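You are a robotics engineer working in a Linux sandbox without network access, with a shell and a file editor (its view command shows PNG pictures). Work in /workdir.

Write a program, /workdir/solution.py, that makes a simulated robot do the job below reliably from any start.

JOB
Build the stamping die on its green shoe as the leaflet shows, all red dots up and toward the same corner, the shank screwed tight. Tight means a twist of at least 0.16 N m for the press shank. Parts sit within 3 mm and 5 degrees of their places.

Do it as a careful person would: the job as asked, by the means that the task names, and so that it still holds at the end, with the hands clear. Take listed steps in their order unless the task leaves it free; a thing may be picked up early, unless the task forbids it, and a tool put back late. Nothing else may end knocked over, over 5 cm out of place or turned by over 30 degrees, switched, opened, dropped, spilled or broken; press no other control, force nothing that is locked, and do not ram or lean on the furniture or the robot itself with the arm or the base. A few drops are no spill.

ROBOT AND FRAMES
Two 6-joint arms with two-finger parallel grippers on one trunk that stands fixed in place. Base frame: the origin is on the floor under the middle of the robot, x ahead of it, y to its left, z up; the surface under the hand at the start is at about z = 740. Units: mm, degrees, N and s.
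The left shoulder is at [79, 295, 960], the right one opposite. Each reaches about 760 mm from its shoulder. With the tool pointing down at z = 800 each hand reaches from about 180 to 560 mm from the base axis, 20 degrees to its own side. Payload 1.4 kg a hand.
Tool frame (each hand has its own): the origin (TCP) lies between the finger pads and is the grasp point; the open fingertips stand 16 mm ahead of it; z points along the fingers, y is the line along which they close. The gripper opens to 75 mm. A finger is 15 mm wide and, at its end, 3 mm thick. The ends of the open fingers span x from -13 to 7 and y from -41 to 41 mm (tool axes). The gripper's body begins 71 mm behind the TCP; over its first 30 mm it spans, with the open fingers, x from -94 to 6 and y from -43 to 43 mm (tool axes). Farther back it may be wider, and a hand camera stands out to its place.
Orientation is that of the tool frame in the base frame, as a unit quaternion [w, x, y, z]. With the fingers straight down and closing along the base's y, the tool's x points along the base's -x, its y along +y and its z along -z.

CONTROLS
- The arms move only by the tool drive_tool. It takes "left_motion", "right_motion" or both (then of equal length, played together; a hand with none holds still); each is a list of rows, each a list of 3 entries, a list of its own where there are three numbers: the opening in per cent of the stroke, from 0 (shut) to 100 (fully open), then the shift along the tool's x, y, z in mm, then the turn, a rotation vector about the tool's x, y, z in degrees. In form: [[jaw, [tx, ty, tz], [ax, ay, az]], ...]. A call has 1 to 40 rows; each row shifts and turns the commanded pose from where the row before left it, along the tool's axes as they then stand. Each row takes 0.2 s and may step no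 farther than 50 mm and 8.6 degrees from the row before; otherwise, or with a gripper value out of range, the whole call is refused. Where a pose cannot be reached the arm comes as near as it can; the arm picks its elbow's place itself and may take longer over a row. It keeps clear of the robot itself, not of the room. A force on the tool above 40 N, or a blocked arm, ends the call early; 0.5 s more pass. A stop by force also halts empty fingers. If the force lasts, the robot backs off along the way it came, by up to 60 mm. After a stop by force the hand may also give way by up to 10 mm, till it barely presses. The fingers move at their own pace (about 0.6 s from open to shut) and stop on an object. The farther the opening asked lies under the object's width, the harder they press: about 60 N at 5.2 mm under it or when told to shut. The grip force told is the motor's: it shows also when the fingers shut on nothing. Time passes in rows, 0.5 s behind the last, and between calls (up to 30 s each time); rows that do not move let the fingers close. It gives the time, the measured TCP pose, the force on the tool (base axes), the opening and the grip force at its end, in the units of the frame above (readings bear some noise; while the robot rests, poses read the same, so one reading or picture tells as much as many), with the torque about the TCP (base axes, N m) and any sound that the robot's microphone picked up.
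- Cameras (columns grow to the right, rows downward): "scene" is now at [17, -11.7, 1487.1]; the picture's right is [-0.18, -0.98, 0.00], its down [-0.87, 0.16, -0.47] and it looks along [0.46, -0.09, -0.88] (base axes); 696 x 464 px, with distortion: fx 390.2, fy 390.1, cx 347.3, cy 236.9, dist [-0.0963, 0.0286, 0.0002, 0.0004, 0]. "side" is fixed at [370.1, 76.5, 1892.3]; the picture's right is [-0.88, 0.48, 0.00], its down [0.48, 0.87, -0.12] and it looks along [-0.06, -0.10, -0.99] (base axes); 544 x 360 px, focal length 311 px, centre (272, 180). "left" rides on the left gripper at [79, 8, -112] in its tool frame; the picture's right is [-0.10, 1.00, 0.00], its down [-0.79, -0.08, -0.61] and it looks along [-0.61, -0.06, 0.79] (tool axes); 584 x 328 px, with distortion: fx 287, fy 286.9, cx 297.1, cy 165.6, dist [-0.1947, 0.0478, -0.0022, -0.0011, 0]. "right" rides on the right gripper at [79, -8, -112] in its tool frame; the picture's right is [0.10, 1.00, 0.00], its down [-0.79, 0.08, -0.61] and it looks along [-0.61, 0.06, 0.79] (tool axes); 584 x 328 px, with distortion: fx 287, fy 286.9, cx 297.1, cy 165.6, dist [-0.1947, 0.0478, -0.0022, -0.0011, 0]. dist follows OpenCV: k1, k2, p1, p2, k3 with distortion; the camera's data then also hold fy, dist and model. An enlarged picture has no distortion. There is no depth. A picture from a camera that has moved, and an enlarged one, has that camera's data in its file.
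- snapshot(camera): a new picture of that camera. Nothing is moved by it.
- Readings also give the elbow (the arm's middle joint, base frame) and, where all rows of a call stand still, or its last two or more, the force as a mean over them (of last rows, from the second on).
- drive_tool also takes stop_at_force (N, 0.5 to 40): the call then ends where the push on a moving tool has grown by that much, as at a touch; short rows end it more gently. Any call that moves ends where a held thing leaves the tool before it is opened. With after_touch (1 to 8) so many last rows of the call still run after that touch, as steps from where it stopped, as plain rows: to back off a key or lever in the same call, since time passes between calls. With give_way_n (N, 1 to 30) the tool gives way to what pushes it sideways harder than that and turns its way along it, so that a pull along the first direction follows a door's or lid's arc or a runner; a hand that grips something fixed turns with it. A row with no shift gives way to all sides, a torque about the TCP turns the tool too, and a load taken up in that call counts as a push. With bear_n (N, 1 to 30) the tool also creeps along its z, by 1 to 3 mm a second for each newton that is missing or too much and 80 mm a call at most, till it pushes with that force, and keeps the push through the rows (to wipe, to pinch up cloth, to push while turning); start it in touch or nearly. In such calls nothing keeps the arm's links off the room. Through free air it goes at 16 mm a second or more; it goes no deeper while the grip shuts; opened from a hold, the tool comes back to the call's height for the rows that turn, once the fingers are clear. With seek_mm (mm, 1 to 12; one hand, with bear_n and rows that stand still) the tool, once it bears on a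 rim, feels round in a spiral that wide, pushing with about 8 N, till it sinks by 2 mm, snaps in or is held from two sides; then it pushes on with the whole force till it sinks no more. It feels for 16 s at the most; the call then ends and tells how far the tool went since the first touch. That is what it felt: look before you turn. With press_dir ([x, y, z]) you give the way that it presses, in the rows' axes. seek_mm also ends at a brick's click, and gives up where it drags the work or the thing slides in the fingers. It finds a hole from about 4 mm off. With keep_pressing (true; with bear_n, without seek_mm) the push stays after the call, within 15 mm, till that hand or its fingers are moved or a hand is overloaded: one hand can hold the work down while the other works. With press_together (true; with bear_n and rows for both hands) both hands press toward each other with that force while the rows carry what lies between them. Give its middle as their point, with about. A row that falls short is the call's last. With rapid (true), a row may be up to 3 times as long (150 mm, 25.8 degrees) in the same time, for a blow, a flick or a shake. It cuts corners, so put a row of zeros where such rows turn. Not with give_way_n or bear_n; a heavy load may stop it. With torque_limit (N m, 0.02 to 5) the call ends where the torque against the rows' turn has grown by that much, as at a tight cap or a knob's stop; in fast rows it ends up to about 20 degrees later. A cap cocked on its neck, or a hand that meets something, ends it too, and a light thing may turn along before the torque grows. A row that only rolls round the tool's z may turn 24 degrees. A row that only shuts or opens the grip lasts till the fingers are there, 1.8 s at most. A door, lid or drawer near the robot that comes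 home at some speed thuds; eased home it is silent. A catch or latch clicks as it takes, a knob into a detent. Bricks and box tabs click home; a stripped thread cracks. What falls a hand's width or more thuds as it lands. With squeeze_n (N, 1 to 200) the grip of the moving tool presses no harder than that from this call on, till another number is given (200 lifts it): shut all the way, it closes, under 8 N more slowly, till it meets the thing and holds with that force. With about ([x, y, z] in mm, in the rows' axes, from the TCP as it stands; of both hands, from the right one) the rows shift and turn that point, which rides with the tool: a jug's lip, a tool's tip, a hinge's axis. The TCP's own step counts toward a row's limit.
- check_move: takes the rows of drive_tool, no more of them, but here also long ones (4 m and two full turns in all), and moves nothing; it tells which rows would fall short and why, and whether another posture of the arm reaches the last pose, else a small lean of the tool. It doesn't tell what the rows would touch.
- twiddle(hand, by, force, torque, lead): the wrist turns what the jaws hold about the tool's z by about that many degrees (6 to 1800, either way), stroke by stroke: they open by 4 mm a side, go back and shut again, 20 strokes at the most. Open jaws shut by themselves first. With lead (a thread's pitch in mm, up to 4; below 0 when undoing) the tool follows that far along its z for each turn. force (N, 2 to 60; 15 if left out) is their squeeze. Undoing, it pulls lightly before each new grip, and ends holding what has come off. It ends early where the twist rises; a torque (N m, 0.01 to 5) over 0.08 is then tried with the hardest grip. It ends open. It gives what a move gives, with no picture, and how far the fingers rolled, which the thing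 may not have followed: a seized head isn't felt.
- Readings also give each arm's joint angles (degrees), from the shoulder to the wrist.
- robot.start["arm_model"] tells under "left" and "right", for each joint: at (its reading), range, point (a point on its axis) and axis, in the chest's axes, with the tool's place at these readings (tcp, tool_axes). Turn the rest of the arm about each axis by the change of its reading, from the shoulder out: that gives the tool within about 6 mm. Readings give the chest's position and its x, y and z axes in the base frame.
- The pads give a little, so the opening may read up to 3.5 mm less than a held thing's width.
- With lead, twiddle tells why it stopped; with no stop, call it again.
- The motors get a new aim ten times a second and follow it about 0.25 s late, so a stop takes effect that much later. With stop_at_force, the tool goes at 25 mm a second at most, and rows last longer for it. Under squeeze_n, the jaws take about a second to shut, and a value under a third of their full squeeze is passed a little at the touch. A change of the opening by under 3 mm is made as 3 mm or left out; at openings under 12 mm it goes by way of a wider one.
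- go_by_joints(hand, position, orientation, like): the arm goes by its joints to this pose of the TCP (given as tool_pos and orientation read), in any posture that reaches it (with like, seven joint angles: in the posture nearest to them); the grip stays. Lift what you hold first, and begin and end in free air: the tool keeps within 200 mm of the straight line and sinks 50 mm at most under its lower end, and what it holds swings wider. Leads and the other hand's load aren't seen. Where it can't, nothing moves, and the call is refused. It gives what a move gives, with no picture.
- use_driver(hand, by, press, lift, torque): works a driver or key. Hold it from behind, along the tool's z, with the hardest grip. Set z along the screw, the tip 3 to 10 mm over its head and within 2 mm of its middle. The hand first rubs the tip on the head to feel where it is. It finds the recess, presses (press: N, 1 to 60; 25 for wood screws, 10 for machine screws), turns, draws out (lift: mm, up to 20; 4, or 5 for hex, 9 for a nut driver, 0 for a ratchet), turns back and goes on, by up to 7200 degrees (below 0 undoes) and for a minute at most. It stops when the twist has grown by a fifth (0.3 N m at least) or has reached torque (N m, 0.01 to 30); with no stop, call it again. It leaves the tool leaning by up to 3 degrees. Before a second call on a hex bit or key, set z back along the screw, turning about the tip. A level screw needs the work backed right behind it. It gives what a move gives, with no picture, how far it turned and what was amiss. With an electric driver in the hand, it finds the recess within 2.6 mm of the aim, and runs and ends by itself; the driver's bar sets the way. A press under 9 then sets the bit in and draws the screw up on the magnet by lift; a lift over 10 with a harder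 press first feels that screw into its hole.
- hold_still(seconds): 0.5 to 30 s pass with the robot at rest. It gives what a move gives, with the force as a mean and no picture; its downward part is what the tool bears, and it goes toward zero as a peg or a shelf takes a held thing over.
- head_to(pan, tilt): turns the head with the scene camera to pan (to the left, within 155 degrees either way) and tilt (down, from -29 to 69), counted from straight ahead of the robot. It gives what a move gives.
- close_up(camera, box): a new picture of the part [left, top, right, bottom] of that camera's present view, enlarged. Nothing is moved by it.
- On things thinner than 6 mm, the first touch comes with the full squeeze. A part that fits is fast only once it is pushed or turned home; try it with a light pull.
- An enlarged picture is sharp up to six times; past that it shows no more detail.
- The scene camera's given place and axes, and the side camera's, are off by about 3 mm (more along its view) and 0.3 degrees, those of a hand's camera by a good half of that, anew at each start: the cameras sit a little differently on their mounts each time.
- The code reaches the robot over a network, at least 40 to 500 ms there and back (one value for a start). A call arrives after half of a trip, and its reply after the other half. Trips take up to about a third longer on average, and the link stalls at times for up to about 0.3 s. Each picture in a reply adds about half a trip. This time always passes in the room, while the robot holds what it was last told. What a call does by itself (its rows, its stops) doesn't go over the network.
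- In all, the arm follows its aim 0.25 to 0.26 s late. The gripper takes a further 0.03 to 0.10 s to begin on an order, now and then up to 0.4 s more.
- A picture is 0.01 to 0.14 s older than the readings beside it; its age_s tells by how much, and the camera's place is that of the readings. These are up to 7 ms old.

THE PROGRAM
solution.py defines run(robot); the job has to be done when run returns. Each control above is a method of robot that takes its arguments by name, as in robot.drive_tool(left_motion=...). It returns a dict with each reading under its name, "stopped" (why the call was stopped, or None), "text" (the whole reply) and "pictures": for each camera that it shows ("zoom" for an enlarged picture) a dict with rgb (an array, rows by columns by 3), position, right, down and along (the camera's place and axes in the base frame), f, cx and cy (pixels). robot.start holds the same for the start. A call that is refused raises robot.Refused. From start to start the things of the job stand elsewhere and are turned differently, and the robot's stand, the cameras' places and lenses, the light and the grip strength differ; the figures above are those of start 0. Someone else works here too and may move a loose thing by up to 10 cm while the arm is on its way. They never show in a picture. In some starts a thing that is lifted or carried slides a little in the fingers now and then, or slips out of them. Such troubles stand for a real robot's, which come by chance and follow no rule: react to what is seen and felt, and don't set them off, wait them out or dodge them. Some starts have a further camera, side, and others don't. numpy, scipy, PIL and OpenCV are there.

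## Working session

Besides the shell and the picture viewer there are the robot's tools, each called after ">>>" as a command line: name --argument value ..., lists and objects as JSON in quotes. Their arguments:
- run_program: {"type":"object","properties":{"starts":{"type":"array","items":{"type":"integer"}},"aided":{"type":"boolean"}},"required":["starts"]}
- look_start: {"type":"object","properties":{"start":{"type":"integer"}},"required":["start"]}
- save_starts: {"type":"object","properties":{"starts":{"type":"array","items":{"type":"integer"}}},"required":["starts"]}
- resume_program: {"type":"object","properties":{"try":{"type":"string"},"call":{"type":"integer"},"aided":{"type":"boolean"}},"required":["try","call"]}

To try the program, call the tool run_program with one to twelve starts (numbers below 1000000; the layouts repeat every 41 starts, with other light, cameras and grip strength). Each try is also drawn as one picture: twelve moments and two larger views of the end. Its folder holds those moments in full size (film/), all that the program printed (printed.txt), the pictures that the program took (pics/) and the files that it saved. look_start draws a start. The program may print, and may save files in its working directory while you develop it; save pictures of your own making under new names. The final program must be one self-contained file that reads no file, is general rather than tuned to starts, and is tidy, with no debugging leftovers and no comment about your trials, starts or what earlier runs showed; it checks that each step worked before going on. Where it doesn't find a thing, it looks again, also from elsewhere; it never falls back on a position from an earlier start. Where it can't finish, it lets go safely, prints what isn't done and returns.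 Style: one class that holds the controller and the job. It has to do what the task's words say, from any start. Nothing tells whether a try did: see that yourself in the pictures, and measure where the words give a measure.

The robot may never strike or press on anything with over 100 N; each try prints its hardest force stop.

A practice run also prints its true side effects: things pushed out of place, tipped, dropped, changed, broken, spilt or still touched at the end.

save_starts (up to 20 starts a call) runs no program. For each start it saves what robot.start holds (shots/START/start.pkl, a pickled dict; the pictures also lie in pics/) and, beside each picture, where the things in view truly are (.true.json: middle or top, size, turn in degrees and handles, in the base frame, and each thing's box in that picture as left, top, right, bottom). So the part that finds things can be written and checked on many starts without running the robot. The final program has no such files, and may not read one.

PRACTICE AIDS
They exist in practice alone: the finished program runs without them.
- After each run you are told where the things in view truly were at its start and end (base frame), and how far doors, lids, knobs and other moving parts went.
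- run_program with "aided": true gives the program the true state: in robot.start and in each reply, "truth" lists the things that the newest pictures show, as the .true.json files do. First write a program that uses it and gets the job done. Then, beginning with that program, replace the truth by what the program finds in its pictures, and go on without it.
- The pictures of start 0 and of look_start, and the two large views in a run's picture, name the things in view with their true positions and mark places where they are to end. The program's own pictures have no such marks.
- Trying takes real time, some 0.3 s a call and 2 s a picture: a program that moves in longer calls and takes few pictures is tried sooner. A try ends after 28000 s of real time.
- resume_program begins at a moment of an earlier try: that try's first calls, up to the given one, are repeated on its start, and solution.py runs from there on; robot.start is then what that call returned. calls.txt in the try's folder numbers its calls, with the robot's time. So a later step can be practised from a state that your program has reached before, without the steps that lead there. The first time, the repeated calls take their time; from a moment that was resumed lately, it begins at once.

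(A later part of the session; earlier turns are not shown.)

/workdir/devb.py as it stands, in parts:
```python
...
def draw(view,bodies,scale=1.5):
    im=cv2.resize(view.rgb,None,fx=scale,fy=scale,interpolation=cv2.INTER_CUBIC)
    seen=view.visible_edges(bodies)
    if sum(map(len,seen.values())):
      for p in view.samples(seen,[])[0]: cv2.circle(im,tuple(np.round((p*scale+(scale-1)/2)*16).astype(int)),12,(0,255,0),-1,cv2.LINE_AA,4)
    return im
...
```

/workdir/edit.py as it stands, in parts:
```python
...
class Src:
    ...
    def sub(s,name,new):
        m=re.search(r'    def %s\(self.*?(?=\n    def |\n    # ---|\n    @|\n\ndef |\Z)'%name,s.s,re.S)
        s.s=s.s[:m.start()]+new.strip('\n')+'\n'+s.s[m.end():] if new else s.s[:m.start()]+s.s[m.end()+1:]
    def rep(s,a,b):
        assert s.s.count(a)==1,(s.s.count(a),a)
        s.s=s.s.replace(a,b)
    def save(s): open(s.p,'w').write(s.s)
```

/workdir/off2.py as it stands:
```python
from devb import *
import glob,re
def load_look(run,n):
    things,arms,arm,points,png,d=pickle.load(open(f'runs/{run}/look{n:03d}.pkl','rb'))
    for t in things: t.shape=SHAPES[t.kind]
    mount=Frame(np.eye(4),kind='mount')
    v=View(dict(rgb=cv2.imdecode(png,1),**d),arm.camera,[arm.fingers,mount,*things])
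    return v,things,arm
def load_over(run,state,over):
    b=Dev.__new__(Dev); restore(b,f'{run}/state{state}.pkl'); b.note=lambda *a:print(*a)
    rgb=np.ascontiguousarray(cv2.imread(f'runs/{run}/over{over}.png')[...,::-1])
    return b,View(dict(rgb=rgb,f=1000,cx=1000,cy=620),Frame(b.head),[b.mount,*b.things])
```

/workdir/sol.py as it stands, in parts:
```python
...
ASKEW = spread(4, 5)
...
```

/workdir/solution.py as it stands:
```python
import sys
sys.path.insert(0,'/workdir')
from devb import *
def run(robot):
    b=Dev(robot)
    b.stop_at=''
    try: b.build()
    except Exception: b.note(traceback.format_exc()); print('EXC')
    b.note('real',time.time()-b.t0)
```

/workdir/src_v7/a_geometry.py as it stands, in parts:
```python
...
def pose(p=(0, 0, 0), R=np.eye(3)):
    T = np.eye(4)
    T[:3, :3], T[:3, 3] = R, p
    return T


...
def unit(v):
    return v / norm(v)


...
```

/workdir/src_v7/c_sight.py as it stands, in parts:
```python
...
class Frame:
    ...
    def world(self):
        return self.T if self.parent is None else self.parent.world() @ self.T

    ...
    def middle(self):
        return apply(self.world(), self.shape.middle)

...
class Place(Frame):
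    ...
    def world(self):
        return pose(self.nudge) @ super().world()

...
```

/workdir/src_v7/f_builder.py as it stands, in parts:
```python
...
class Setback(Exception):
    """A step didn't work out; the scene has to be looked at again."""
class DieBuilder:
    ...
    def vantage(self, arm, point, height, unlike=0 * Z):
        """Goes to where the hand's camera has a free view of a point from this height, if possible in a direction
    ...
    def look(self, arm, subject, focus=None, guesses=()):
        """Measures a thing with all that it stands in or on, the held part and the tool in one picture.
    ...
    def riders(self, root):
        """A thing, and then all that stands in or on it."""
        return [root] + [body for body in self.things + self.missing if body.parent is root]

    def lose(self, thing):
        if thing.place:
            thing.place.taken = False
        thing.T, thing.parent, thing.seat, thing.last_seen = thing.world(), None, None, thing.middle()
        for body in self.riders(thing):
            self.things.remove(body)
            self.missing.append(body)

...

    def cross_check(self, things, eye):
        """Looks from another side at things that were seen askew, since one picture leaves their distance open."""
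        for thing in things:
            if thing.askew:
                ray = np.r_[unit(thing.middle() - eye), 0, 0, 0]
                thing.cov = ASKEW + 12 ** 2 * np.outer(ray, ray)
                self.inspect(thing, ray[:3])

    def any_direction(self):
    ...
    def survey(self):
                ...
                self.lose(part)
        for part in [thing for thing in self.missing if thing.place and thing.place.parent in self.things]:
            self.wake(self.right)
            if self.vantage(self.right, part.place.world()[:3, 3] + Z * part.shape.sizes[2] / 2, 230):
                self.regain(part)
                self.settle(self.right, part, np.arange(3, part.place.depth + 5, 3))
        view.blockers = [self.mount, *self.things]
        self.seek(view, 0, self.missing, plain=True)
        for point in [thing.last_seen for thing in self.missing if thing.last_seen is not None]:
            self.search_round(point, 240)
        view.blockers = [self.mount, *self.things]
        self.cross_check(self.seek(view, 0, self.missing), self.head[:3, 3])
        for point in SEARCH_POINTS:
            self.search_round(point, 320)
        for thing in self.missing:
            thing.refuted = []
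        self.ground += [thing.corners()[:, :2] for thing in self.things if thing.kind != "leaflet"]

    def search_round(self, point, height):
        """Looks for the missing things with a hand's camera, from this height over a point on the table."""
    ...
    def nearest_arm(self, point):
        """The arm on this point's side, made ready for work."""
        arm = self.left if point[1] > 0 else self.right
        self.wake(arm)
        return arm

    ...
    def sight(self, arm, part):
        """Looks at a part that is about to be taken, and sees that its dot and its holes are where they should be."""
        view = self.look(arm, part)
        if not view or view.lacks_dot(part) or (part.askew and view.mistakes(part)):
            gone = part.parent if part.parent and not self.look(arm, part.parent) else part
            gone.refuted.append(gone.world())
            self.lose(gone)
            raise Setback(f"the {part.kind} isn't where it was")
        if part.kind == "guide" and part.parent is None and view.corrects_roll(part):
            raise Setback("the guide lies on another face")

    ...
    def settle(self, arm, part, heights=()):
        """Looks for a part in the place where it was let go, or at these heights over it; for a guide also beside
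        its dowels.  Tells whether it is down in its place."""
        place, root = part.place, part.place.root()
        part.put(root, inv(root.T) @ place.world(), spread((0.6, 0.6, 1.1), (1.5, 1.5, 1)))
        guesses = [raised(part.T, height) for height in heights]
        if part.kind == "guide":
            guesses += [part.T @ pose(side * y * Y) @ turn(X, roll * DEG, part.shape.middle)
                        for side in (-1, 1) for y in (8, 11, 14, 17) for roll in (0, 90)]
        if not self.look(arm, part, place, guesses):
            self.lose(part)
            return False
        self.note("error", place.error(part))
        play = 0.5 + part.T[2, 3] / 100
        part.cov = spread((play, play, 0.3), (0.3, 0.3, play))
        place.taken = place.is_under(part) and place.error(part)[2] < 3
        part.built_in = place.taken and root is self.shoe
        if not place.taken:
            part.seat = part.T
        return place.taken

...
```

```bash
cd /workdir && python3 - <<'E'
from edit import Src
s=Src('src/f_builder.py')
s.rep('''        """Looks for a part in the place where it was let go, or at these heights over it; for a guide also beside
        its dowels.  Tells whether it is down in its place."""''','''        """Looks for a part in the place where it was let go, or at these heights over it; for a guide or a pillar
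        also beside it.  Tells whether it is down in its place."""''')
s.rep('''        if not self.look(arm, part, place, guesses):''','''        if part.kind == "pillar" and len(heights):
            guesses += [pose((x, y, place.depth)) @ part.T for x, y in itertools.product(range(-28, 29, 4), repeat=2)]
        if not self.look(arm, part, place, guesses):''')
s.sub('inspect','''    def refute(self, thing):
        thing.refuted.append(thing.world())
        self.lose(thing)
        raise Setback(f"the {thing.kind} isn't where it was")

    def inspect(self, thing, unlike):
        """Looks at a thing from near by, if possible in a direction that is not the `unlike` one.  Returns the
        direction."""
        arm = self.nearest_arm(thing.middle())
        if not self.vantage(arm, thing.middle(), 200, unlike):
            self.refute(thing)
        self.sight(arm, thing)
        return unit(thing.middle() - arm.camera.world()[:3, 3])
''')
s.sub('cross_check','''    def cross_check(self, things, eye):
        """Looks from two more sides at things that were seen askew, since one picture leaves their distance open."""
        for thing in things:
            if thing.askew:
                ray = np.r_[unit(thing.middle() - eye), 0, 0, 0]
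                thing.cov = ASKEW + 12 ** 2 * np.outer(ray, ray)
                self.inspect(thing, self.inspect(thing, ray[:3]))
''')
s.rep('''            gone = part.parent if part.parent and not self.look(arm, part.parent) else part
            gone.refuted.append(gone.world())
            self.lose(gone)
            raise Setback(f"the {part.kind} isn't where it was")
''','''            self.refute(part.parent if part.parent and not self.look(arm, part.parent) else part)
''')
s.rep('''        for point in [thing.last_seen for thing in self.missing if thing.last_seen is not None]:
            self.search_round(point, 240)
''','''        for thing in [thing for thing in self.missing if thing.last_seen is not None]:
            self.search_round(thing.last_seen, min(210 + thing.shape.sizes.max(), 320))
''')
s.save()
E
python3 build.py; sed -n '/def refute/,/def any_direction/p' src/f_builder.py; cat res.sh; cat > t_140.py <<'E'
from off2 import *
v,things,arm=load_look('053_start140',43)
b=DieBuilder.__new__(DieBuilder); b.things,b.missing=things,[]
part=[t for t in things if t.kind=='pillar' and abs(t.T[0,3]+25)<1][0]
b.hand_view=lambda *a:v; b.note=lambda *a:print(*a)
t=time.time()
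print(b.settle(arm,part,np.arange(3,29,3)),part.T.round(1),time.time()-t)
cv2.imwrite('v/m.png',draw(v,b.riders(part.parent))[...,::-1])
E
OMP_NUM_THREADS=1 python3 t_140.py
```

```text
2180 lines
    def refute(self, thing):
        thing.refuted.append(thing.world())
        self.lose(thing)
        raise Setback(f"the {thing.kind} isn't where it was")

    def inspect(self, thing, unlike):
        """Looks at a thing from near by, if possible in a direction that is not the `unlike` one.  Returns the
        direction."""
        arm = self.nearest_arm(thing.middle())
        if not self.vantage(arm, thing.middle(), 200, unlike):
            self.refute(thing)
        self.sight(arm, thing)
        return unit(thing.middle() - arm.camera.world()[:3, 3])

    def cross_check(self, things, eye):
        """Looks from two more sides at things that were seen askew, since one picture leaves their distance open."""
        for thing in things:
            if thing.askew:
                ray = np.r_[unit(thing.middle() - eye), 0, 0, 0]
                thing.cov = ASKEW + 12 ** 2 * np.outer(ray, ray)
                self.inspect(thing, self.inspect(thing, ray[:3]))

    def any_direction(self):
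#!/bin/bash
# res.sh RUN CALL : solution.py that resumes from a state ; no args: fresh dev wrapper
if [ -n "$1" ]; then A="b=Dev(robot,'$1/state$2.pkl')"; G=go_on; else A="b=Dev(robot)"; G=build; fi
cat > /workdir/solution.py <<EE
import sys
sys.path.insert(0,'/workdir')
from devb import *
def run(robot):
    $A
    b.stop_at='$3'
    try: b.$G()
    except Exception: b.note(traceback.format_exc()); print('EXC')
    b.note('real',time.time()-b.t0)
EE
fit 0.6417524255855674
fit 0.7097785538956737
error [-11.33   8.92  23.42   0.01  -0.03  -0.  ]
False [[  1.    0.    0.  -33.2]
 [  0.    1.   -0.  -11.9]
 [ -0.    0.    1.   29.4]
 [  0.    0.    0.    1. ]] 1.039031982421875
```

```bash
cd /workdir && ./res.sh 053_start140 102 && sed -n 100,104p runs/053_start140/calls.txt | cut -c1-150
```

```text
100 138.8 s drive_tool
101 138.9 s close_up
102 140.8 s drive_tool
103 141.8 s drive_tool
104 145.5 s drive_tool
```

>>> resume_program --try "053_start140" --call 102

```text
start 140: the program ran to its end; ended at 773 s after 448 calls; force stops 0; side effects: none; picture: runs/054_start140/film.png
truly, at the start (base frame, mm): die shoe middle [474.0, -255.0, 756.0], turned -16.0 degrees; die insert middle [306.0, -59.0, 750.0], turned 35.0 degrees; guide pillar middle [505.0, -433.0, 802.0], turned -93.0 degrees; strip guide middle [257.0, -289.0, 747.0], turned 173.0 degrees; die spring middle [321.0, -506.0, 756.0], turned -157.0 degrees; guide pillar middle [502.0, -483.0, 802.0], turned -93.0 degrees; strip guide middle [408.0, -126.0, 747.0], turned -158.0 degrees; die spring middle [324.0, -144.0, 756.0], turned -4.0 degrees; stripper plate middle [299.0, 114.0, 744.0], turned -107.0 degrees; punch plate middle [415.0, 33.0, 746.0], turned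 70.0 degrees; round punch middle [500.0, -533.0, 775.0], turned -93.0 degrees; square punch middle [326.0, -316.0, 769.0], turned 105.0 degrees; top plate middle [543.0, -68.0, 749.0], turned -80.0 degrees; press shank middle [629.0, -475.0, 753.0], turned -158.0 degrees; shank rest middle [380.0, -540.0, 745.0], turned -90.0 degrees; tool block middle [501.0, -508.0, 755.0], turned -93.0 degrees
truly, at the end (base frame, mm): die shoe middle [474.0, -255.0, 756.0], turned -16.0 degrees; die insert middle [473.0, -254.0, 764.0], turned -16.0 degrees; guide pillar middle [418.0, -238.0, 802.0], turned -29.0 degrees; strip guide middle [481.0, -227.0, 771.0], turned 164.0 degrees; die spring middle [418.0, -238.0, 802.0], turned -40.0 degrees; guide pillar middle [529.0, -271.0, 802.0], turned -60.0 degrees; strip guide middle [466.0, -282.0, 771.0], turned 164.0 degrees; die spring middle [529.0, -271.0, 802.0], turned 25.0 degrees; stripper plate middle [474.0, -255.0, 782.0], turned -16.0 degrees; punch plate middle [474.0, -254.0, 824.0], turned -17.0 degrees; round punch middle [458.0, -250.0, 810.0], turned -47.0 degrees; square punch middle [485.0, -258.0, 810.0], turned -17.0 degrees; top plate middle [474.0, -255.0, 839.0], turned -17.0 degrees; press shank middle [474.0, -255.0, 865.0], turned -81.0 degrees; shank rest middle [380.0, -541.0, 745.0], turned -90.0 degrees
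The die is built.
```

```bash
cd /workdir && rm -rf src_v8 && cp -r src src_v8 && ./res.sh && df -h /workdir | tail -1 && du -sh runs
```

```text
/dev/vda        252G   38G   44G  46% /
36G	runs
```

>>> run_program --starts '[141,142,143,144,145,146,147,148,149,150,151,152]'

```text
start 141: the program ran to its end; ended at 1054 s after 640 calls; force stops 0; side effects: none; picture: runs/055_start141/film.png
truly, at the start (base frame, mm): die shoe middle [397.0, -183.0, 756.0], turned 16.0 degrees; die insert middle [491.0, 164.0, 750.0], turned 136.0 degrees; guide pillar middle [460.0, -438.0, 802.0], turned -82.0 degrees; strip guide middle [262.0, -328.0, 747.0], turned 142.0 degrees; die spring middle [548.0, -286.0, 756.0], turned -155.0 degrees; guide pillar middle [467.0, -487.0, 802.0], turned -82.0 degrees; strip guide middle [397.0, -339.0, 747.0], turned 77.0 degrees; die spring middle [305.0, -464.0, 756.0], turned 2.0 degrees; stripper plate middle [308.0, 27.0, 744.0], turned -102.0 degrees; punch plate middle [450.0, -9.0, 746.0], turned -93.0 degrees; round punch middle [474.0, -537.0, 775.0], turned -82.0 degrees; square punch middle [591.0, -392.0, 769.0], turned 4.0 degrees; top plate middle [553.0, -76.0, 749.0], turned 80.0 degrees; press shank middle [336.0, -383.0, 753.0], turned 47.0 degrees; shank rest middle [380.0, -540.0, 745.0], turned -90.0 degrees; tool block middle [470.0, -512.0, 755.0], turned -82.0 degrees
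truly, at the end (base frame, mm): die shoe middle [397.0, -183.0, 756.0], turned 16.0 degrees; die insert middle [397.0, -183.0, 764.0], turned 16.0 degrees; guide pillar middle [341.0, -199.0, 802.0], turned 147.0 degrees; strip guide middle [405.0, -211.0, 771.0], turned 16.0 degrees; die spring middle [341.0, -199.0, 802.0], turned -139.0 degrees; guide pillar middle [453.0, -168.0, 802.0], turned 104.0 degrees; strip guide middle [390.0, -155.0, 771.0], turned -164.0 degrees; die spring middle [453.0, -167.0, 802.0], turned -87.0 degrees; stripper plate middle [397.0, -183.0, 782.0], turned 16.0 degrees; punch plate middle [397.0, -183.0, 824.0], turned 15.0 degrees; round punch middle [381.0, -187.0, 810.0], turned -60.0 degrees; square punch middle [408.0, -180.0, 810.0], turned 15.0 degrees; top plate middle [397.0, -183.0, 839.0], turned 15.0 degrees; press shank middle [397.0, -183.0, 865.0], turned -76.0 degrees; shank rest middle [384.0, -541.0, 745.0], turned -90.0 degrees
Setback: the insert slipped out of the fingers.
The die is built.

start 142: the program ran to its end; ended at 1122 s after 730 calls; force stops 0; side effects: none; picture: runs/055_start142/film.png
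truly, at the start (base frame, mm): die shoe middle [432.0, -211.0, 756.0], turned 28.0 degrees; die insert middle [416.0, -361.0, 750.0], turned -6.0 degrees; guide pillar middle [581.0, -438.0, 802.0], turned -92.0 degrees; strip guide middle [282.0, 169.0, 747.0], turned -62.0 degrees; die spring middle [566.0, -233.0, 756.0], turned -67.0 degrees; guide pillar middle [579.0, -487.0, 802.0], turned -92.0 degrees; strip guide middle [589.0, 166.0, 747.0], turned -53.0 degrees; die spring middle [375.0, -635.0, 756.0], turned 134.0 degrees; stripper plate middle [393.0, -27.0, 744.0], turned -100.0 degrees; punch plate middle [452.0, 201.0, 746.0], turned 88.0 degrees; round punch middle [577.0, -537.0, 775.0], turned -92.0 degrees; square punch middle [618.0, -205.0, 769.0], turned -173.0 degrees; top plate middle [577.0, 10.0, 749.0], turned 85.0 degrees; press shank middle [478.0, -475.0, 753.0], turned 47.0 degrees; shank rest middle [430.0, -540.0, 745.0], turned -90.0 degrees; tool block middle [578.0, -512.0, 755.0], turned -92.0 degrees
truly, at the end (base frame, mm): die shoe middle [433.0, -211.0, 756.0], turned 28.0 degrees; die insert middle [432.0, -212.0, 764.0], turned 28.0 degrees; guide pillar middle [382.0, -238.0, 802.0], turned -151.0 degrees; strip guide middle [446.0, -237.0, 771.0], turned 28.0 degrees; die spring middle [485.0, -184.0, 802.0], turned 155.0 degrees; guide pillar middle [485.0, -184.0, 802.0], turned 164.0 degrees; strip guide middle [419.0, -186.0, 771.0], turned -153.0 degrees; die spring middle [382.0, -238.0, 802.0], turned 42.0 degrees; stripper plate middle [433.0, -211.0, 782.0], turned 28.0 degrees; punch plate middle [434.0, -210.0, 824.0], turned 27.0 degrees; square punch middle [444.0, -205.0, 810.0], turned 28.0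 degrees; top plate middle [434.0, -211.0, 839.0], turned 28.0 degrees; press shank middle [434.0, -211.0, 865.0], turned -86.0 degrees; shank rest middle [432.0, -542.0, 745.0], turned -90.0 degrees
Setback: the stripper slipped out of the fingers.
Setback: the punch plate slipped out of the fingers.
Setback: the punch plate slipped out of the fingers.
Setback: the square punch slipped out of the fingers.
The die is built.

start 143: the program ran to its end; ended at 813 s after 497 calls; force stops 0; side effects: none; picture: runs/055_start143/film.png
truly, at the start (base frame, mm): die shoe middle [419.0, -258.0, 756.0], turned 143.0 degrees; die insert middle [505.0, 94.0, 750.0], turned -150.0 degrees; guide pillar middle [437.0, -409.0, 802.0], turned -97.0 degrees; strip guide middle [255.0, -252.0, 747.0], turned -170.0 degrees; die spring middle [542.0, -460.0, 756.0], turned 158.0 degrees; guide pillar middle [431.0, -459.0, 802.0], turned -97.0 degrees; strip guide middle [261.0, -136.0, 747.0], turned -68.0 degrees; die spring middle [493.0, -649.0, 756.0], turned 142.0 degrees; stripper plate middle [261.0, 29.0, 744.0], turned -100.0 degrees; punch plate middle [354.0, 167.0, 746.0], turned -89.0 degrees; round punch middle [425.0, -509.0, 775.0], turned -97.0 degrees; square punch middle [274.0, -467.0, 769.0], turned -98.0 degrees; top plate middle [414.0, -50.0, 749.0], turned -52.0 degrees; press shank middle [223.0, -335.0, 753.0], turned 49.0 degrees; shank rest middle [330.0, -540.0, 745.0], turned -90.0 degrees; tool block middle [428.0, -484.0, 755.0], turned -97.0 degrees
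truly, at the end (base frame, mm): die shoe middle [419.0, -258.0, 756.0], turned 143.0 degrees; die insert middle [419.0, -259.0, 764.0], turned 143.0 degrees; guide pillar middle [373.0, -224.0, 802.0], turned -83.0 degrees; strip guide middle [435.0, -235.0, 771.0], turned -37.0 degrees; die spring middle [464.0, -294.0, 802.0], turned -179.0 degrees; guide pillar middle [465.0, -294.0, 802.0], turned -95.0 degrees; strip guide middle [401.0, -282.0, 771.0], turned -37.0 degrees; die spring middle [372.0, -223.0, 802.0], turned 133.0 degrees; stripper plate middle [419.0, -259.0, 782.0], turned 143.0 degrees; punch plate middle [419.0, -259.0, 824.0], turned 142.0 degrees; round punch middle [431.0, -269.0, 810.0], turned -83.0 degrees; square punch middle [409.0, -252.0, 810.0], turned -38.0 degrees; top plate middle [419.0, -259.0, 839.0], turned -38.0 degrees; press shank middle [419.0, -259.0, 865.0], turned -105.0 degrees; shank rest middle [333.0, -540.0, 745.0], turned -90.0 degrees; tool block middle [428.0, -484.0, 755.0], turned -97.0 degrees
The die is built.

start 144: the program ran to its end; ended at 991 s after 591 calls; force stops 0; side effects: none; picture: runs/055_start144/film.png
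truly, at the start (base frame, mm): die shoe middle [465.0, -211.0, 756.0], turned -84.0 degrees; die insert middle [580.0, -218.0, 750.0], turned 8.0 degrees; guide pillar middle [591.0, -371.0, 802.0], turned -112.0 degrees; strip guide middle [452.0, -354.0, 747.0], turned -68.0 degrees; die spring middle [563.0, -129.0, 756.0], turned 93.0 degrees; guide pillar middle [573.0, -417.0, 802.0], turned -112.0 degrees; strip guide middle [340.0, 74.0, 747.0], turned -164.0 degrees; die spring middle [628.0, -614.0, 756.0], turned 96.0 degrees; stripper plate middle [370.0, 207.0, 744.0], turned -84.0 degrees; punch plate middle [556.0, 58.0, 746.0], turned -44.0 degrees; round punch middle [554.0, -463.0, 775.0], turned -112.0 degrees; square punch middle [315.0, -481.0, 769.0], turned -34.0 degrees; top plate middle [335.0, -98.0, 749.0], turned 82.0 degrees; press shank middle [418.0, -682.0, 753.0], turned -47.0 degrees; shank rest middle [430.0, -540.0, 745.0], turned -90.0 degrees; tool block middle [563.0, -440.0, 755.0], turned -112.0 degrees
truly, at the end (base frame, mm): die shoe middle [465.0, -211.0, 756.0], turned -84.0 degrees; die insert middle [465.0, -210.0, 764.0], turned -85.0 degrees; guide pillar middle [470.0, -269.0, 802.0], turned 151.0 degrees; strip guide middle [436.0, -213.0, 771.0], turned -84.0 degrees; die spring middle [460.0, -153.0, 802.0], turned -52.0 degrees; guide pillar middle [460.0, -153.0, 802.0], turned 140.0 degrees; strip guide middle [493.0, -208.0, 771.0], turned 96.0 degrees; die spring middle [470.0, -269.0, 802.0], turned 101.0 degrees; stripper plate middle [465.0, -211.0, 782.0], turned -84.0 degrees; punch plate middle [465.0, -211.0, 824.0], turned -85.0 degrees; round punch middle [463.0, -195.0, 810.0], turned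 -54.0 degrees; square punch middle [466.0, -223.0, 810.0], turned -85.0 degrees; top plate middle [466.0, -211.0, 839.0], turned -85.0 degrees; press shank middle [466.0, -211.0, 865.0], turned -16.0 degrees; shank rest middle [432.0, -542.0, 745.0], turned -90.0 degrees
Setback: the guide isn't where it was.
The die is built.

start 145: the program ran to its end; ended at 993 s after 655 calls; force stops 0; side effects: none; picture: runs/055_start145/film.png
truly, at the start (base frame, mm): die shoe middle [346.0, -204.0, 756.0], turned -177.0 degrees; die insert middle [214.0, -75.0, 750.0], turned 66.0 degrees; guide pillar middle [504.0, -336.0, 802.0], turned -91.0 degrees; strip guide middle [492.0, -254.0, 747.0], turned -162.0 degrees; die spring middle [466.0, -150.0, 756.0], turned 101.0 degrees; guide pillar middle [503.0, -386.0, 802.0], turned -91.0 degrees; strip guide middle [220.0, -363.0, 747.0], turned 143.0 degrees; die spring middle [421.0, -326.0, 756.0], turned -112.0 degrees; stripper plate middle [201.0, 71.0, 744.0], turned 95.0 degrees; punch plate middle [336.0, 86.0, 746.0], turned -54.0 degrees; round punch middle [502.0, -436.0, 775.0], turned -91.0 degrees; square punch middle [329.0, -452.0, 769.0], turned -10.0 degrees; top plate middle [484.0, -28.0, 749.0], turned 59.0 degrees; press shank middle [240.0, -492.0, 753.0], turned -3.0 degrees; shank rest middle [330.0, -540.0, 745.0], turned -90.0 degrees; tool block middle [502.0, -411.0, 755.0], turned -91.0 degrees
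truly, at the end (base frame, mm): die shoe middle [346.0, -204.0, 756.0], turned -177.0 degrees; die insert middle [346.0, -204.0, 764.0], turned -177.0 degrees; guide pillar middle [289.0, -206.0, 802.0], turned -87.0 degrees; strip guide middle [345.0, -175.0, 771.0], turned -178.0 degrees; die spring middle [289.0, -205.0, 802.0], turned 146.0 degrees; guide pillar middle [405.0, -201.0, 802.0], turned -95.0 degrees; strip guide middle [347.0, -233.0, 771.0], turned 2.0 degrees; die spring middle [405.0, -201.0, 802.0], turned -81.0 degrees; stripper plate middle [347.0, -203.0, 782.0], turned -177.0 degrees; punch plate middle [347.0, -203.0, 824.0], turned -178.0 degrees; round punch middle [363.0, -202.0, 810.0], turned -13.0 degrees; square punch middle [335.0, -204.0, 810.0], turned 3.0 degrees; top plate middle [347.0, -203.0, 839.0], turned 3.0 degrees; press shank middle [347.0, -203.0, 865.0], turned -86.0 degrees; shank rest middle [334.0, -538.0, 745.0], turned -90.0 degrees
Setback: the stripper slipped out of the fingers.
Setback: the square punch slipped out of the fingers.
Setback: the square punch slipped out of the fingers.
The die is built.

start 146: the program ran to its end; ended at 1000 s after 627 calls; force stops 0; side effects: none; picture: runs/055_start146/film.png
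truly, at the start (base frame, mm): die shoe middle [389.0, -221.0, 756.0], turned 1.0 degrees; die insert middle [552.0, -202.0, 750.0], turned 41.0 degrees; guide pillar middle [562.0, -343.0, 802.0], turned -104.0 degrees; strip guide middle [453.0, -43.0, 747.0], turned -34.0 degrees; die spring middle [363.0, -131.0, 756.0], turned -121.0 degrees; guide pillar middle [549.0, -391.0, 802.0], turned -104.0 degrees; strip guide middle [708.0, 159.0, 747.0], turned -80.0 degrees; die spring middle [555.0, -79.0, 756.0], turned 126.0 degrees; stripper plate middle [356.0, 91.0, 744.0], turned -95.0 degrees; punch plate middle [456.0, 181.0, 746.0], turned -89.0 degrees; round punch middle [537.0, -440.0, 775.0], turned -104.0 degrees; square punch middle [625.0, -418.0, 769.0], turned 179.0 degrees; top plate middle [539.0, 127.0, 749.0], turned -97.0 degrees; press shank middle [330.0, -377.0, 753.0], turned -66.0 degrees; shank rest middle [430.0, -440.0, 745.0], turned -90.0 degrees; tool block middle [543.0, -415.0, 755.0], turned -104.0 degrees
truly, at the end (base frame, mm): die shoe middle [389.0, -221.0, 756.0], turned 1.0 degrees; die insert middle [388.0, -220.0, 764.0], turned 1.0 degrees; guide pillar middle [447.0, -221.0, 802.0], turned 148.0 degrees; strip guide middle [389.0, -250.0, 771.0], turned -179.0 degrees; die spring middle [331.0, -221.0, 802.0], turned -121.0 degrees; guide pillar middle [331.0, -221.0, 802.0], turned 13.0 degrees; strip guide middle [389.0, -192.0, 771.0], turned -179.0 degrees; die spring middle [446.0, -221.0, 802.0], turned 140.0 degrees; stripper plate middle [389.0, -221.0, 782.0], turned 0.0 degrees; punch plate middle [388.0, -221.0, 824.0], turned -1.0 degrees; round punch middle [373.0, -221.0, 810.0], turned 149.0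 degrees; square punch middle [401.0, -221.0, 810.0], turned 180.0 degrees; top plate middle [389.0, -221.0, 839.0], turned -180.0 degrees; press shank middle [389.0, -221.0, 865.0], turned -32.0 degrees; shank rest middle [430.0, -441.0, 745.0], turned -90.0 degrees
Setback: the round punch can't be made out in the fingers.
The die is built.

start 147: the program ran to its end; ended at 1044 s after 621 calls; force stops 0; side effects: none; picture: runs/055_start147/film.png
truly, at the start (base frame, mm): die shoe middle [343.0, -207.0, 756.0], turned 91.0 degrees; die insert middle [495.0, -37.0, 750.0], turned -169.0 degrees; guide pillar middle [451.0, -343.0, 802.0], turned -90.0 degrees; strip guide middle [199.0, -155.0, 747.0], turned -33.0 degrees; die spring middle [437.0, -238.0, 756.0], turned -98.0 degrees; guide pillar middle [450.0, -393.0, 802.0], turned -90.0 degrees; strip guide middle [508.0, -154.0, 747.0], turned -135.0 degrees; die spring middle [212.0, -528.0, 756.0], turned 151.0 degrees; stripper plate middle [245.0, 237.0, 744.0], turned -59.0 degrees; punch plate middle [245.0, 1.0, 746.0], turned -41.0 degrees; round punch middle [450.0, -443.0, 775.0], turned -90.0 degrees; square punch middle [513.0, -403.0, 769.0], turned -93.0 degrees; top plate middle [498.0, 130.0, 749.0], turned 133.0 degrees; press shank middle [222.0, -240.0, 753.0], turned 111.0 degrees; shank rest middle [330.0, -490.0, 745.0], turned -90.0 degrees; tool block middle [450.0, -418.0, 755.0], turned -90.0 degrees
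truly, at the end (base frame, mm): die shoe middle [343.0, -207.0, 756.0], turned 91.0 degrees; die insert middle [342.0, -207.0, 764.0], turned 91.0 degrees; guide pillar middle [343.0, -151.0, 802.0], turned 100.0 degrees; strip guide middle [314.0, -207.0, 771.0], turned 90.0 degrees; die spring middle [344.0, -151.0, 802.0], turned -9.0 degrees; guide pillar middle [343.0, -267.0, 802.0], turned 91.0 degrees; strip guide middle [372.0, -207.0, 771.0], turned -90.0 degrees; die spring middle [342.0, -267.0, 802.0], turned 30.0 degrees; stripper plate middle [343.0, -208.0, 782.0], turned 90.0 degrees; punch plate middle [343.0, -209.0, 824.0], turned 89.0 degrees; round punch middle [343.0, -225.0, 810.0], turned 90.0 degrees; square punch middle [343.0, -197.0, 810.0], turned 89.0 degrees; top plate middle [343.0, -210.0, 839.0], turned 90.0 degrees; press shank middle [343.0, -210.0, 865.0], turned -65.0 degrees; shank rest middle [333.0, -492.0, 745.0], turned -90.0 degrees
Setback: the guide isn't where it was.
The die is built.

start 148: the program ran to its end; ended at 1004 s after 689 calls; force stops 0; side effects: none; picture: runs/055_start148/film.png
truly, at the start (base frame, mm): die shoe middle [393.0, -123.0, 756.0], turned -101.0 degrees; die insert middle [251.0, -154.0, 750.0], turned -63.0 degrees; guide pillar middle [461.0, -282.0, 802.0], turned -86.0 degrees; strip guide middle [246.0, 128.0, 747.0], turned -64.0 degrees; die spring middle [390.0, 29.0, 756.0], turned -60.0 degrees; guide pillar middle [465.0, -332.0, 802.0], turned -86.0 degrees; strip guide middle [389.0, 100.0, 747.0], turned -177.0 degrees; die spring middle [210.0, -2.0, 756.0], turned 146.0 degrees; stripper plate middle [259.0, 274.0, 744.0], turned 92.0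 degrees; punch plate middle [373.0, 271.0, 746.0], turned -83.0 degrees; round punch middle [469.0, -382.0, 775.0], turned -86.0 degrees; square punch middle [496.0, -202.0, 769.0], turned 59.0 degrees; top plate middle [544.0, 207.0, 749.0], turned 158.0 degrees; press shank middle [373.0, -267.0, 753.0], turned 4.0 degrees; shank rest middle [330.0, -390.0, 745.0], turned -90.0 degrees; tool block middle [467.0, -357.0, 755.0], turned -86.0 degrees
truly, at the end (base frame, mm): die shoe middle [393.0, -123.0, 756.0], turned -101.0 degrees; die insert middle [393.0, -123.0, 764.0], turned -101.0 degrees; guide pillar middle [405.0, -66.0, 802.0], turned -133.0 degrees; strip guide middle [421.0, -128.0, 771.0], turned -101.0 degrees; die spring middle [405.0, -66.0, 802.0], turned -104.0 degrees; guide pillar middle [381.0, -180.0, 802.0], turned -91.0 degrees; strip guide middle [364.0, -118.0, 771.0], turned -102.0 degrees; die spring middle [380.0, -180.0, 802.0], turned -168.0 degrees; stripper plate middle [393.0, -123.0, 782.0], turned -102.0 degrees; punch plate middle [393.0, -123.0, 824.0], turned -103.0 degrees; square punch middle [390.0, -134.0, 810.0], turned 78.0 degrees; top plate middle [393.0, -123.0, 839.0], turned 78.0 degrees; press shank middle [393.0, -123.0, 865.0], turned -75.0 degrees; shank rest middle [331.0, -390.0, 745.0], turned -90.0 degrees
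Setback: the guide slipped out of the fingers.
Setback: the stripper slipped out of the fingers.
Setback: the punch plate slipped out of the fingers.
Setback: the shank slipped out of the fingers.
The die is built.

start 149: the program ran to its end; ended at 974 s after 608 calls; force stops 0; side effects: none; picture: runs/055_start149/film.png
truly, at the start (base frame, mm): die shoe middle [424.0, -100.0, 756.0], turned -49.0 degrees; die insert middle [249.0, 200.0, 750.0], turned -89.0 degrees; guide pillar middle [481.0, -269.0, 802.0], turned -90.0 degrees; strip guide middle [256.0, 84.0, 747.0], turned 53.0 degrees; die spring middle [281.0, -252.0, 756.0], turned 169.0 degrees; guide pillar middle [481.0, -319.0, 802.0], turned -90.0 degrees; strip guide middle [281.0, -35.0, 747.0], turned 41.0 degrees; die spring middle [290.0, -152.0, 756.0], turned 99.0 degrees; stripper plate middle [346.0, 185.0, 744.0], turned -99.0 degrees; punch plate middle [452.0, 370.0, 746.0], turned -173.0 degrees; round punch middle [482.0, -369.0, 775.0], turned -90.0 degrees; square punch middle [381.0, -544.0, 769.0], turned 142.0 degrees; top plate middle [526.0, 220.0, 749.0], turned -17.0 degrees; press shank middle [581.0, -314.0, 753.0], turned -138.0 degrees; shank rest middle [380.0, -390.0, 745.0], turned -90.0 degrees; tool block middle [482.0, -344.0, 755.0], turned -90.0 degrees
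truly, at the end (base frame, mm): die shoe middle [424.0, -99.0, 756.0], turned -49.0 degrees; die insert middle [424.0, -100.0, 764.0], turned -49.0 degrees; guide pillar middle [385.0, -56.0, 802.0], turned -15.0 degrees; strip guide middle [402.0, -119.0, 771.0], turned 131.0 degrees; die spring middle [385.0, -55.0, 802.0], turned -118.0 degrees; guide pillar middle [462.0, -143.0, 802.0], turned -54.0 degrees; strip guide middle [446.0, -81.0, 771.0], turned 131.0 degrees; die spring middle [461.0, -143.0, 802.0], turned 140.0 degrees; stripper plate middle [424.0, -99.0, 782.0], turned -49.0 degrees; punch plate middle [423.0, -99.0, 824.0], turned -49.0 degrees; round punch middle [413.0, -87.0, 810.0], turned -34.0 degrees; square punch middle [431.0, -108.0, 810.0], turned -49.0 degrees; top plate middle [423.0, -99.0, 839.0], turned 132.0 degrees; press shank middle [423.0, -99.0, 865.0], turned -142.0 degrees; shank rest middle [380.0, -392.0, 745.0], turned -90.0 degrees
Setback: the guide isn't where it was.
The die is built.

start 150: the program ran to its end; ended at 1087 s after 720 calls; force stops 0; side effects: none; picture: runs/055_start150/film.png
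truly, at the start (base frame, mm): die shoe middle [411.0, -174.0, 756.0], turned -87.0 degrees; die insert middle [301.0, -226.0, 750.0], turned 126.0 degrees; guide pillar middle [510.0, -337.0, 802.0], turned -100.0 degrees; strip guide middle [298.0, -114.0, 747.0], turned -153.0 degrees; die spring middle [595.0, -445.0, 756.0], turned 179.0 degrees; guide pillar middle [501.0, -386.0, 802.0], turned -100.0 degrees; strip guide middle [376.0, 38.0, 747.0], turned -93.0 degrees; die spring middle [334.0, -385.0, 756.0], turned -34.0 degrees; stripper plate middle [509.0, 67.0, 744.0], turned 173.0 degrees; punch plate middle [378.0, 235.0, 746.0], turned 53.0 degrees; round punch middle [493.0, -436.0, 775.0], turned -100.0 degrees; square punch middle [396.0, -419.0, 769.0], turned -178.0 degrees; top plate middle [539.0, -185.0, 749.0], turned 113.0 degrees; press shank middle [265.0, -418.0, 753.0], turned 45.0 degrees; tool block middle [497.0, -411.0, 755.0], turned -100.0 degrees; shank rest middle [380.0, -490.0, 745.0], turned -90.0 degrees
truly, at the end (base frame, mm): die shoe middle [411.0, -174.0, 756.0], turned -87.0 degrees; die insert middle [411.0, -173.0, 764.0], turned -87.0 degrees; guide pillar middle [408.0, -116.0, 802.0], turned -122.0 degrees; strip guide middle [382.0, -175.0, 771.0], turned 93.0 degrees; die spring middle [414.0, -232.0, 802.0], turned -134.0 degrees; guide pillar middle [414.0, -232.0, 802.0], turned 56.0 degrees; strip guide middle [440.0, -172.0, 771.0], turned -87.0 degrees; die spring middle [409.0, -116.0, 802.0], turned -24.0 degrees; stripper plate middle [411.0, -174.0, 782.0], turned -87.0 degrees; punch plate middle [411.0, -174.0, 824.0], turned -88.0 degrees; round punch middle [411.0, -158.0, 811.0], turned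 -58.0 degrees; square punch middle [412.0, -186.0, 810.0], turned -88.0 degrees; top plate middle [411.0, -174.0, 839.0], turned 93.0 degrees; press shank middle [411.0, -174.0, 865.0], turned -67.0 degrees; shank rest middle [389.0, -493.0, 745.0], turned -102.0 degrees
Setback: the insert slipped out of the fingers.
Setback: the stripper slipped out of the fingers.
Setback: the shank slipped out of the fingers.
Setback: the shank slipped out of the fingers.
Setback: the shank slipped out of the fingers.
Setback: the shank slipped out of the fingers.
Setback: there is no room for the hand.
Setback: there is no room for the hand.
The die is built.

start 151: the program ran to its end; ended at 3045 s after 1146 calls; force stops 0; side effects: none; picture: runs/055_start151/film.png
truly, at the start (base frame, mm): die shoe middle [450.0, -126.0, 756.0], turned 173.0 degrees; die insert middle [551.0, 204.0, 750.0], turned -4.0 degrees; guide pillar middle [591.0, -361.0, 802.0], turned -85.0 degrees; strip guide middle [288.0, 151.0, 747.0], turned 133.0 degrees; die spring middle [441.0, -367.0, 756.0], turned -40.0 degrees; guide pillar middle [596.0, -410.0, 802.0], turned -85.0 degrees; strip guide middle [618.0, -58.0, 747.0], turned 42.0 degrees; die spring middle [424.0, -283.0, 756.0], turned 24.0 degrees; stripper plate middle [360.0, 150.0, 744.0], turned -90.0 degrees; punch plate middle [447.0, 132.0, 746.0], turned -96.0 degrees; round punch middle [600.0, -460.0, 775.0], turned -85.0 degrees; square punch middle [434.0, -548.0, 769.0], turned 32.0 degrees; top plate middle [603.0, 69.0, 749.0], turned -98.0 degrees; press shank middle [589.0, -155.0, 753.0], turned -143.0 degrees; shank rest middle [430.0, -490.0, 745.0], turned -90.0 degrees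; tool block middle [598.0, -435.0, 755.0], turned -85.0 degrees
truly, at the end (base frame, mm): die shoe middle [450.0, -126.0, 756.0], turned 173.0 degrees; die insert middle [450.0, -126.0, 764.0], turned 173.0 degrees; guide pillar middle [393.0, -119.0, 802.0], turned -143.0 degrees; strip guide middle [454.0, -97.0, 771.0], turned 172.0 degrees; die spring middle [392.0, -118.0, 802.0], turned -62.0 degrees; guide pillar middle [508.0, -135.0, 802.0], turned -42.0 degrees; strip guide middle [446.0, -155.0, 771.0], turned -7.0 degrees; die spring middle [508.0, -135.0, 802.0], turned 47.0 degrees; stripper plate middle [450.0, -127.0, 782.0], turned 173.0 degrees; punch plate middle [450.0, -127.0, 824.0], turned 172.0 degrees; round punch middle [466.0, -129.0, 810.0], turned -9.0 degrees; square punch middle [438.0, -125.0, 810.0], turned -7.0 degrees; top plate middle [451.0, -127.0, 839.0], turned 172.0 degrees; press shank middle [451.0, -127.0, 865.0], turned -62.0 degrees; shank rest middle [430.0, -490.0, 745.0], turned -90.0 degrees
Setback: the insert slipped out of the fingers.
Setback: the insert slipped out of the fingers.
Setback: the insert isn't where it was.
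Setback: the insert isn't where it was.
Setback: the insert isn't where it was.
Setback: the insert isn't where it was.
Setback: the insert isn't where it was.
Setback: the insert isn't where it was.
Setback: the insert isn't where it was.
Setback: the insert isn't where it was.
Setback: the insert isn't where it was.
Setback: the insert isn't where it was.
Setback: the insert isn't where it was.
Setback: the insert isn't where it was.
Setback: the insert isn't where it was.
Setback: the insert isn't where it was.
Setback: the insert can't be found.
Setback: the insert isn't where it was.
Setback: the insert isn't where it was.
Setback: the insert isn't where it was.
Setback: the insert isn't where it was.
Setback: the pillar slipped out of the fingers.
Setback: the shank slipped out of the fingers.
Setback: the shank slipped out of the fingers.
The die is built.

start 152: the program ran to its end; ended at 921 s after 619 calls; force stops 0; side effects: none; picture: runs/055_start152/film.png
truly, at the start (base frame, mm): die shoe middle [394.0, -217.0, 756.0], turned -5.0 degrees; die insert middle [265.0, 1.0, 750.0], turned -95.0 degrees; guide pillar middle [449.0, -388.0, 802.0], turned -93.0 degrees; strip guide middle [257.0, -259.0, 747.0], turned -56.0 degrees; die spring middle [360.0, -384.0, 756.0], turned 7.0 degrees; guide pillar middle [446.0, -438.0, 802.0], turned -93.0 degrees; strip guide middle [354.0, -71.0, 747.0], turned -140.0 degrees; die spring middle [223.0, -351.0, 756.0], turned -76.0 degrees; stripper plate middle [219.0, 145.0, 744.0], turned -105.0 degrees; punch plate middle [367.0, 117.0, 746.0], turned -111.0 degrees; round punch middle [443.0, -488.0, 775.0], turned -93.0 degrees; square punch middle [270.0, -325.0,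 769.0], turned 93.0 degrees; top plate middle [586.0, 145.0, 749.0], turned -85.0 degrees; press shank middle [535.0, -410.0, 753.0], turned 175.0 degrees; shank rest middle [330.0, -490.0, 745.0], turned -90.0 degrees; tool block middle [445.0, -463.0, 755.0], turned -93.0 degrees
truly, at the end (base frame, mm): die shoe middle [394.0, -217.0, 756.0], turned -5.0 degrees; die insert middle [394.0, -218.0, 764.0], turned -4.0 degrees; guide pillar middle [336.0, -212.0, 802.0], turned -62.0 degrees; strip guide middle [397.0, -188.0, 771.0], turned -5.0 degrees; die spring middle [452.0, -223.0, 802.0], turned 88.0 degrees; guide pillar middle [451.0, -222.0, 802.0], turned -168.0 degrees; strip guide middle [392.0, -246.0, 771.0], turned -5.0 degrees; die spring middle [336.0, -212.0, 802.0], turned 68.0 degrees; stripper plate middle [394.0, -217.0, 782.0], turned -5.0 degrees; punch plate middle [393.0, -217.0, 824.0], turned -6.0 degrees; round punch middle [378.0, -215.0, 810.0], turned 129.0 degrees; top plate middle [393.0, -217.0, 839.0], turned -5.0 degrees; press shank middle [393.0, -217.0, 865.0], turned -126.0 degrees; shank rest middle [332.0, -494.0, 745.0], turned -90.0 degrees; tool block middle [445.0, -463.0, 755.0], turned -93.0 degrees
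Setback: the pillar slid in the fingers.
Setback: the stripper isn't where it was.
Setback: the spring slipped out of the fingers.
Setback: the punch plate slipped out of the fingers.
The die is built.
```

```bash
cd /workdir; du -sh runs/055_start147/* | sort -h | tail -3; n=$(grep -n "MARK straighten" runs/055_start147/log.txt | head -1 | cut -d: -f1); tail -n +$((n-6)) runs/055_start147/log.txt | cut -c1-170; echo; n=$(grep -n "MARK straighten" runs/053_start105/log.txt | head -1 | cut -d: -f1); tail -n +$n runs/053_start105/log.txt | grep -v '   \. ' | cut -c1-170
```

```text
3.0M	runs/055_start147/state73.pkl
3.0M	runs/055_start147/state86.pkl
59M	runs/055_start147/pics
 998.4   look 246 top plate [0.56 0.76 0.82] f 348 rel [0.61 -0.51 -0.12 | 0.06 -0.12 0.68] 
 998.4 error [-0.01 0.36 -0.18 | -0.48 -0.40 -3.59]
1000.3    . r 1 miss [-0.00 0.11 0.14 | 0.03 -0.16 -0.00] F [1.4, 0.5, 0.1] Tz -0.02 gap 32.10 0.00 
1002.2    . r 6 miss [0.02 -0.18 -0.50 | -0.04 0.16 0.00] F [-0.6, 0.2, -1.7] Tz 0.01 gap 32.10 0.00 
1002.2   look 247 shank [0.75 0.74 0.2 ] f 430 rel [-0.04 -0.18 -0.40 | 0.00 -0.03 0.06] 
1002.2 error [0.19 0.46 0.15 | -0.23 -0.55 -0.07]
1002.2 MARK straighten 599
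1004.7    . r 4 miss [0.04 -0.44 -0.22 | -0.11 -0.13 -0.01] F [0.2, 1.2, -0.6] Tz 0.04 gap 74.80 0.00 
1004.7   look 248 top plate [0.77 0.86 0.85] f 326 rel [0.11 0.81 1.21 | -0.05 0.34 0.20] 
1004.7 error [0.31 -1.16 -0.06 | -0.06 0.29 -2.26]
1012.3    . r 30 miss [-0.54 0.78 -0.43 | 0.21 0.15 0.02] F [-0.6, -0.4, -0.8] Tz 0.00 gap 74.80 0.00 
1012.3 gauge fit 0.83
1012.3 gauge 249 None
1012.3 error [0.39 -1.11 -0.25 | -0.52 -0.29 -2.40]
1020.2    . r 29 miss [1.58 -1.25 2.05 | -0.07 -0.16 -0.40] F [0.0, 0.7, 0.6] Tz -0.01 gap 74.80 0.10 
1020.2   look 250 top plate [0.79 0.84 0.81] f 288 rel [-0.60 -0.18 0.16 | -0.00 0.01 -0.13] 
1022.6    . r 4 miss [-1.16 0.15 -0.43 | -0.09 -0.17 -0.01] F [-0.6, -0.5, -0.1] Tz 0.02 gap 67.80 0.00 
1022.6   look 251 top plate [0.81 0.86 0.72] f 272 rel [-0.74 -0.43 -0.31 | 0.01 -0.10 -0.07] 
1025.1    . r 5 miss [0.27 0.80 -0.86 | 0.10 0.33 0.14] F [-0.5, -0.4, -0.8] Tz 0.02 gap 67.80 0.00 
1025.1   look 252 top plate [0.81 0.84 0.74] f 247 rel [-0.35 -0.35 -0.22 | 0.03 0.01 -0.04] 
1027.5    . r 1 miss [-0.23 1.01 -1.16 | 0.11 0.33 0.14] F [-0.4, -1.2, -0.6] Tz 0.01 gap 55.90 54.70 
1028.8    . r 3 miss [-0.28 -0.97 0.53 | -0.33 0.08 -0.92] F [1.3, 1.4, 2.6] Tz -0.11 gap 55.90 54.20 
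1028.8   hold 253 top plate 0.85 [-0.42 0.00 -0.16 | -0.08 0.04 -0.09]
1028.8 error [-0.30 -0.64 -0.18 | -0.37 0.16 -0.83]
1030.1    . r 1 miss [-0.31 -1.27 0.65 | -0.34 0.07 -1.02] F [0.7, -0.2, 0.1] Tz -0.09 gap 55.90 55.10 
1030.1   hold 254 top plate 0.86 [-0.02 -0.03 -0.01 | -0.02 0.04 -0.00]
1030.1 error [-0.07 -0.41 -0.05 | -0.42 0.18 -0.26]
1031.6    . r 1 miss [0.20 -1.36 0.40 | -0.28 -0.01 -0.21] F [0.2, 0.4, -0.1] Tz 0.00 gap 62.90 0.10 
1033.5    . r 6 miss [0.83 -0.07 -1.62 | 0.08 -0.08 0.08] F [0.6, -0.5, -0.2] Tz 0.02 gap 62.90 0.00 
1033.5   look 255 top plate [0.8  0.9  0.84] f 284 rel [0.48 -0.22 -0.15 | 0.18 -0.13 0.38] 
1033.5 error [0.29 0.02 -0.03 | 0.21 0.09 1.17]
1033.5 MARK straighten 617
1036.1    . r 4 miss [-0.60 0.96 -0.87 | 0.18 -0.10 0.27] F [0.1, 0.3, 0.6] Tz -0.01 gap 74.80 0.10 
1036.1   look 256 top plate [0.83 0.88 0.92] f 338 rel [0.86 0.76 0.65 | 0.06 0.03 -0.19] 
1036.1 error [0.25 -1.50 0.22 | -0.29 -0.17 -0.54]
1043.3    . r 28 miss [-0.78 0.45 2.70 | -0.03 0.07 0.11] F [0.0, 1.3, -0.9] Tz 0.02 gap 74.80 0.00 
1043.3 gauge fit 0.84
1043.3 gauge 257 None
1043.3 error [0.12 -1.09 -0.05 | -0.48 -0.30 -0.63]
1043.3 MARK recover 621
1043.3 real 1487.53

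 882.2 MARK straighten 550
 884.6   look 224 top plate [0.7  0.88 0.92] f 419 rel [-0.35 0.44 1.02 | -0.02 -0.19 -0.68] 
 884.6 error [-1.26 0.37 -0.06 | 0.13 0.08 -1.70]
 891.2 gauge fit 0.86
 891.2 gauge 225 None
 891.2 error [-0.21 1.54 -0.09 | -0.08 0.03 -3.41]
 896.2   look 226 top plate [0.73 0.91 0.89] f 295 rel [0.36 0.38 0.02 | -0.20 -0.08 -1.53] 
 898.4   look 227 top plate [0.74 0.87 0.83] f 270 rel [0.46 -0.21 -0.09 | 0.07 -0.14 0.02] 
 900.8   look 228 top plate [0.74 0.91 0.62] f 246 rel [0.43 -0.61 -0.08 | -0.11 -0.11 0.11] 
 904.6   hold 229 top plate 0.89 [-1.15 0.01 -0.11 | -0.06 0.28 -0.01]
 904.6 error [0.77 0.79 -0.27 | -0.04 0.31 -1.00]
 905.8   hold 230 top plate 0.90 [0.52 -0.03 -0.10 | -0.09 -0.17 -0.01]
 905.8 error [0.06 0.67 -0.18 | 0.05 0.14 -0.64]
 907.1   hold 231 top plate 0.92 [0.18 0.04 -0.04 | 0.01 -0.06 -0.02]
 907.1 error [-0.22 0.65 -0.14 | 0.16 0.08 -0.27]
 908.4   hold 232 top plate 0.91 [0.07 -0.01 0.02 | -0.00 -0.02 0.02]
 908.4 error [-0.38 -0.14 -0.16 | 0.18 0.06 0.06]
 911.7   look 233 top plate [0.68 0.91 0.8 ] f 282 rel [-0.57 1.40 0.53 | -0.13 0.09 -0.31] 
 911.7 error [0.38 -0.41 0.31 | 0.17 0.07 2.02]
 911.7 MARK straighten 572
 915.0   look 234 top plate [0.72 0.87 0.96] f 341 rel [0.15 0.42 0.16 | -0.05 0.24 -0.42] 
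 915.0 error [-0.65 0.91 0.14 | -0.33 0.44 -0.85]
 919.6 gauge fit 0.87
 919.6 gauge 235 None
 919.6 error [-0.72 0.80 0.17 | -0.15 0.21 -0.68]
 919.6 MARK recover 576
 919.6 real 1266.69
```

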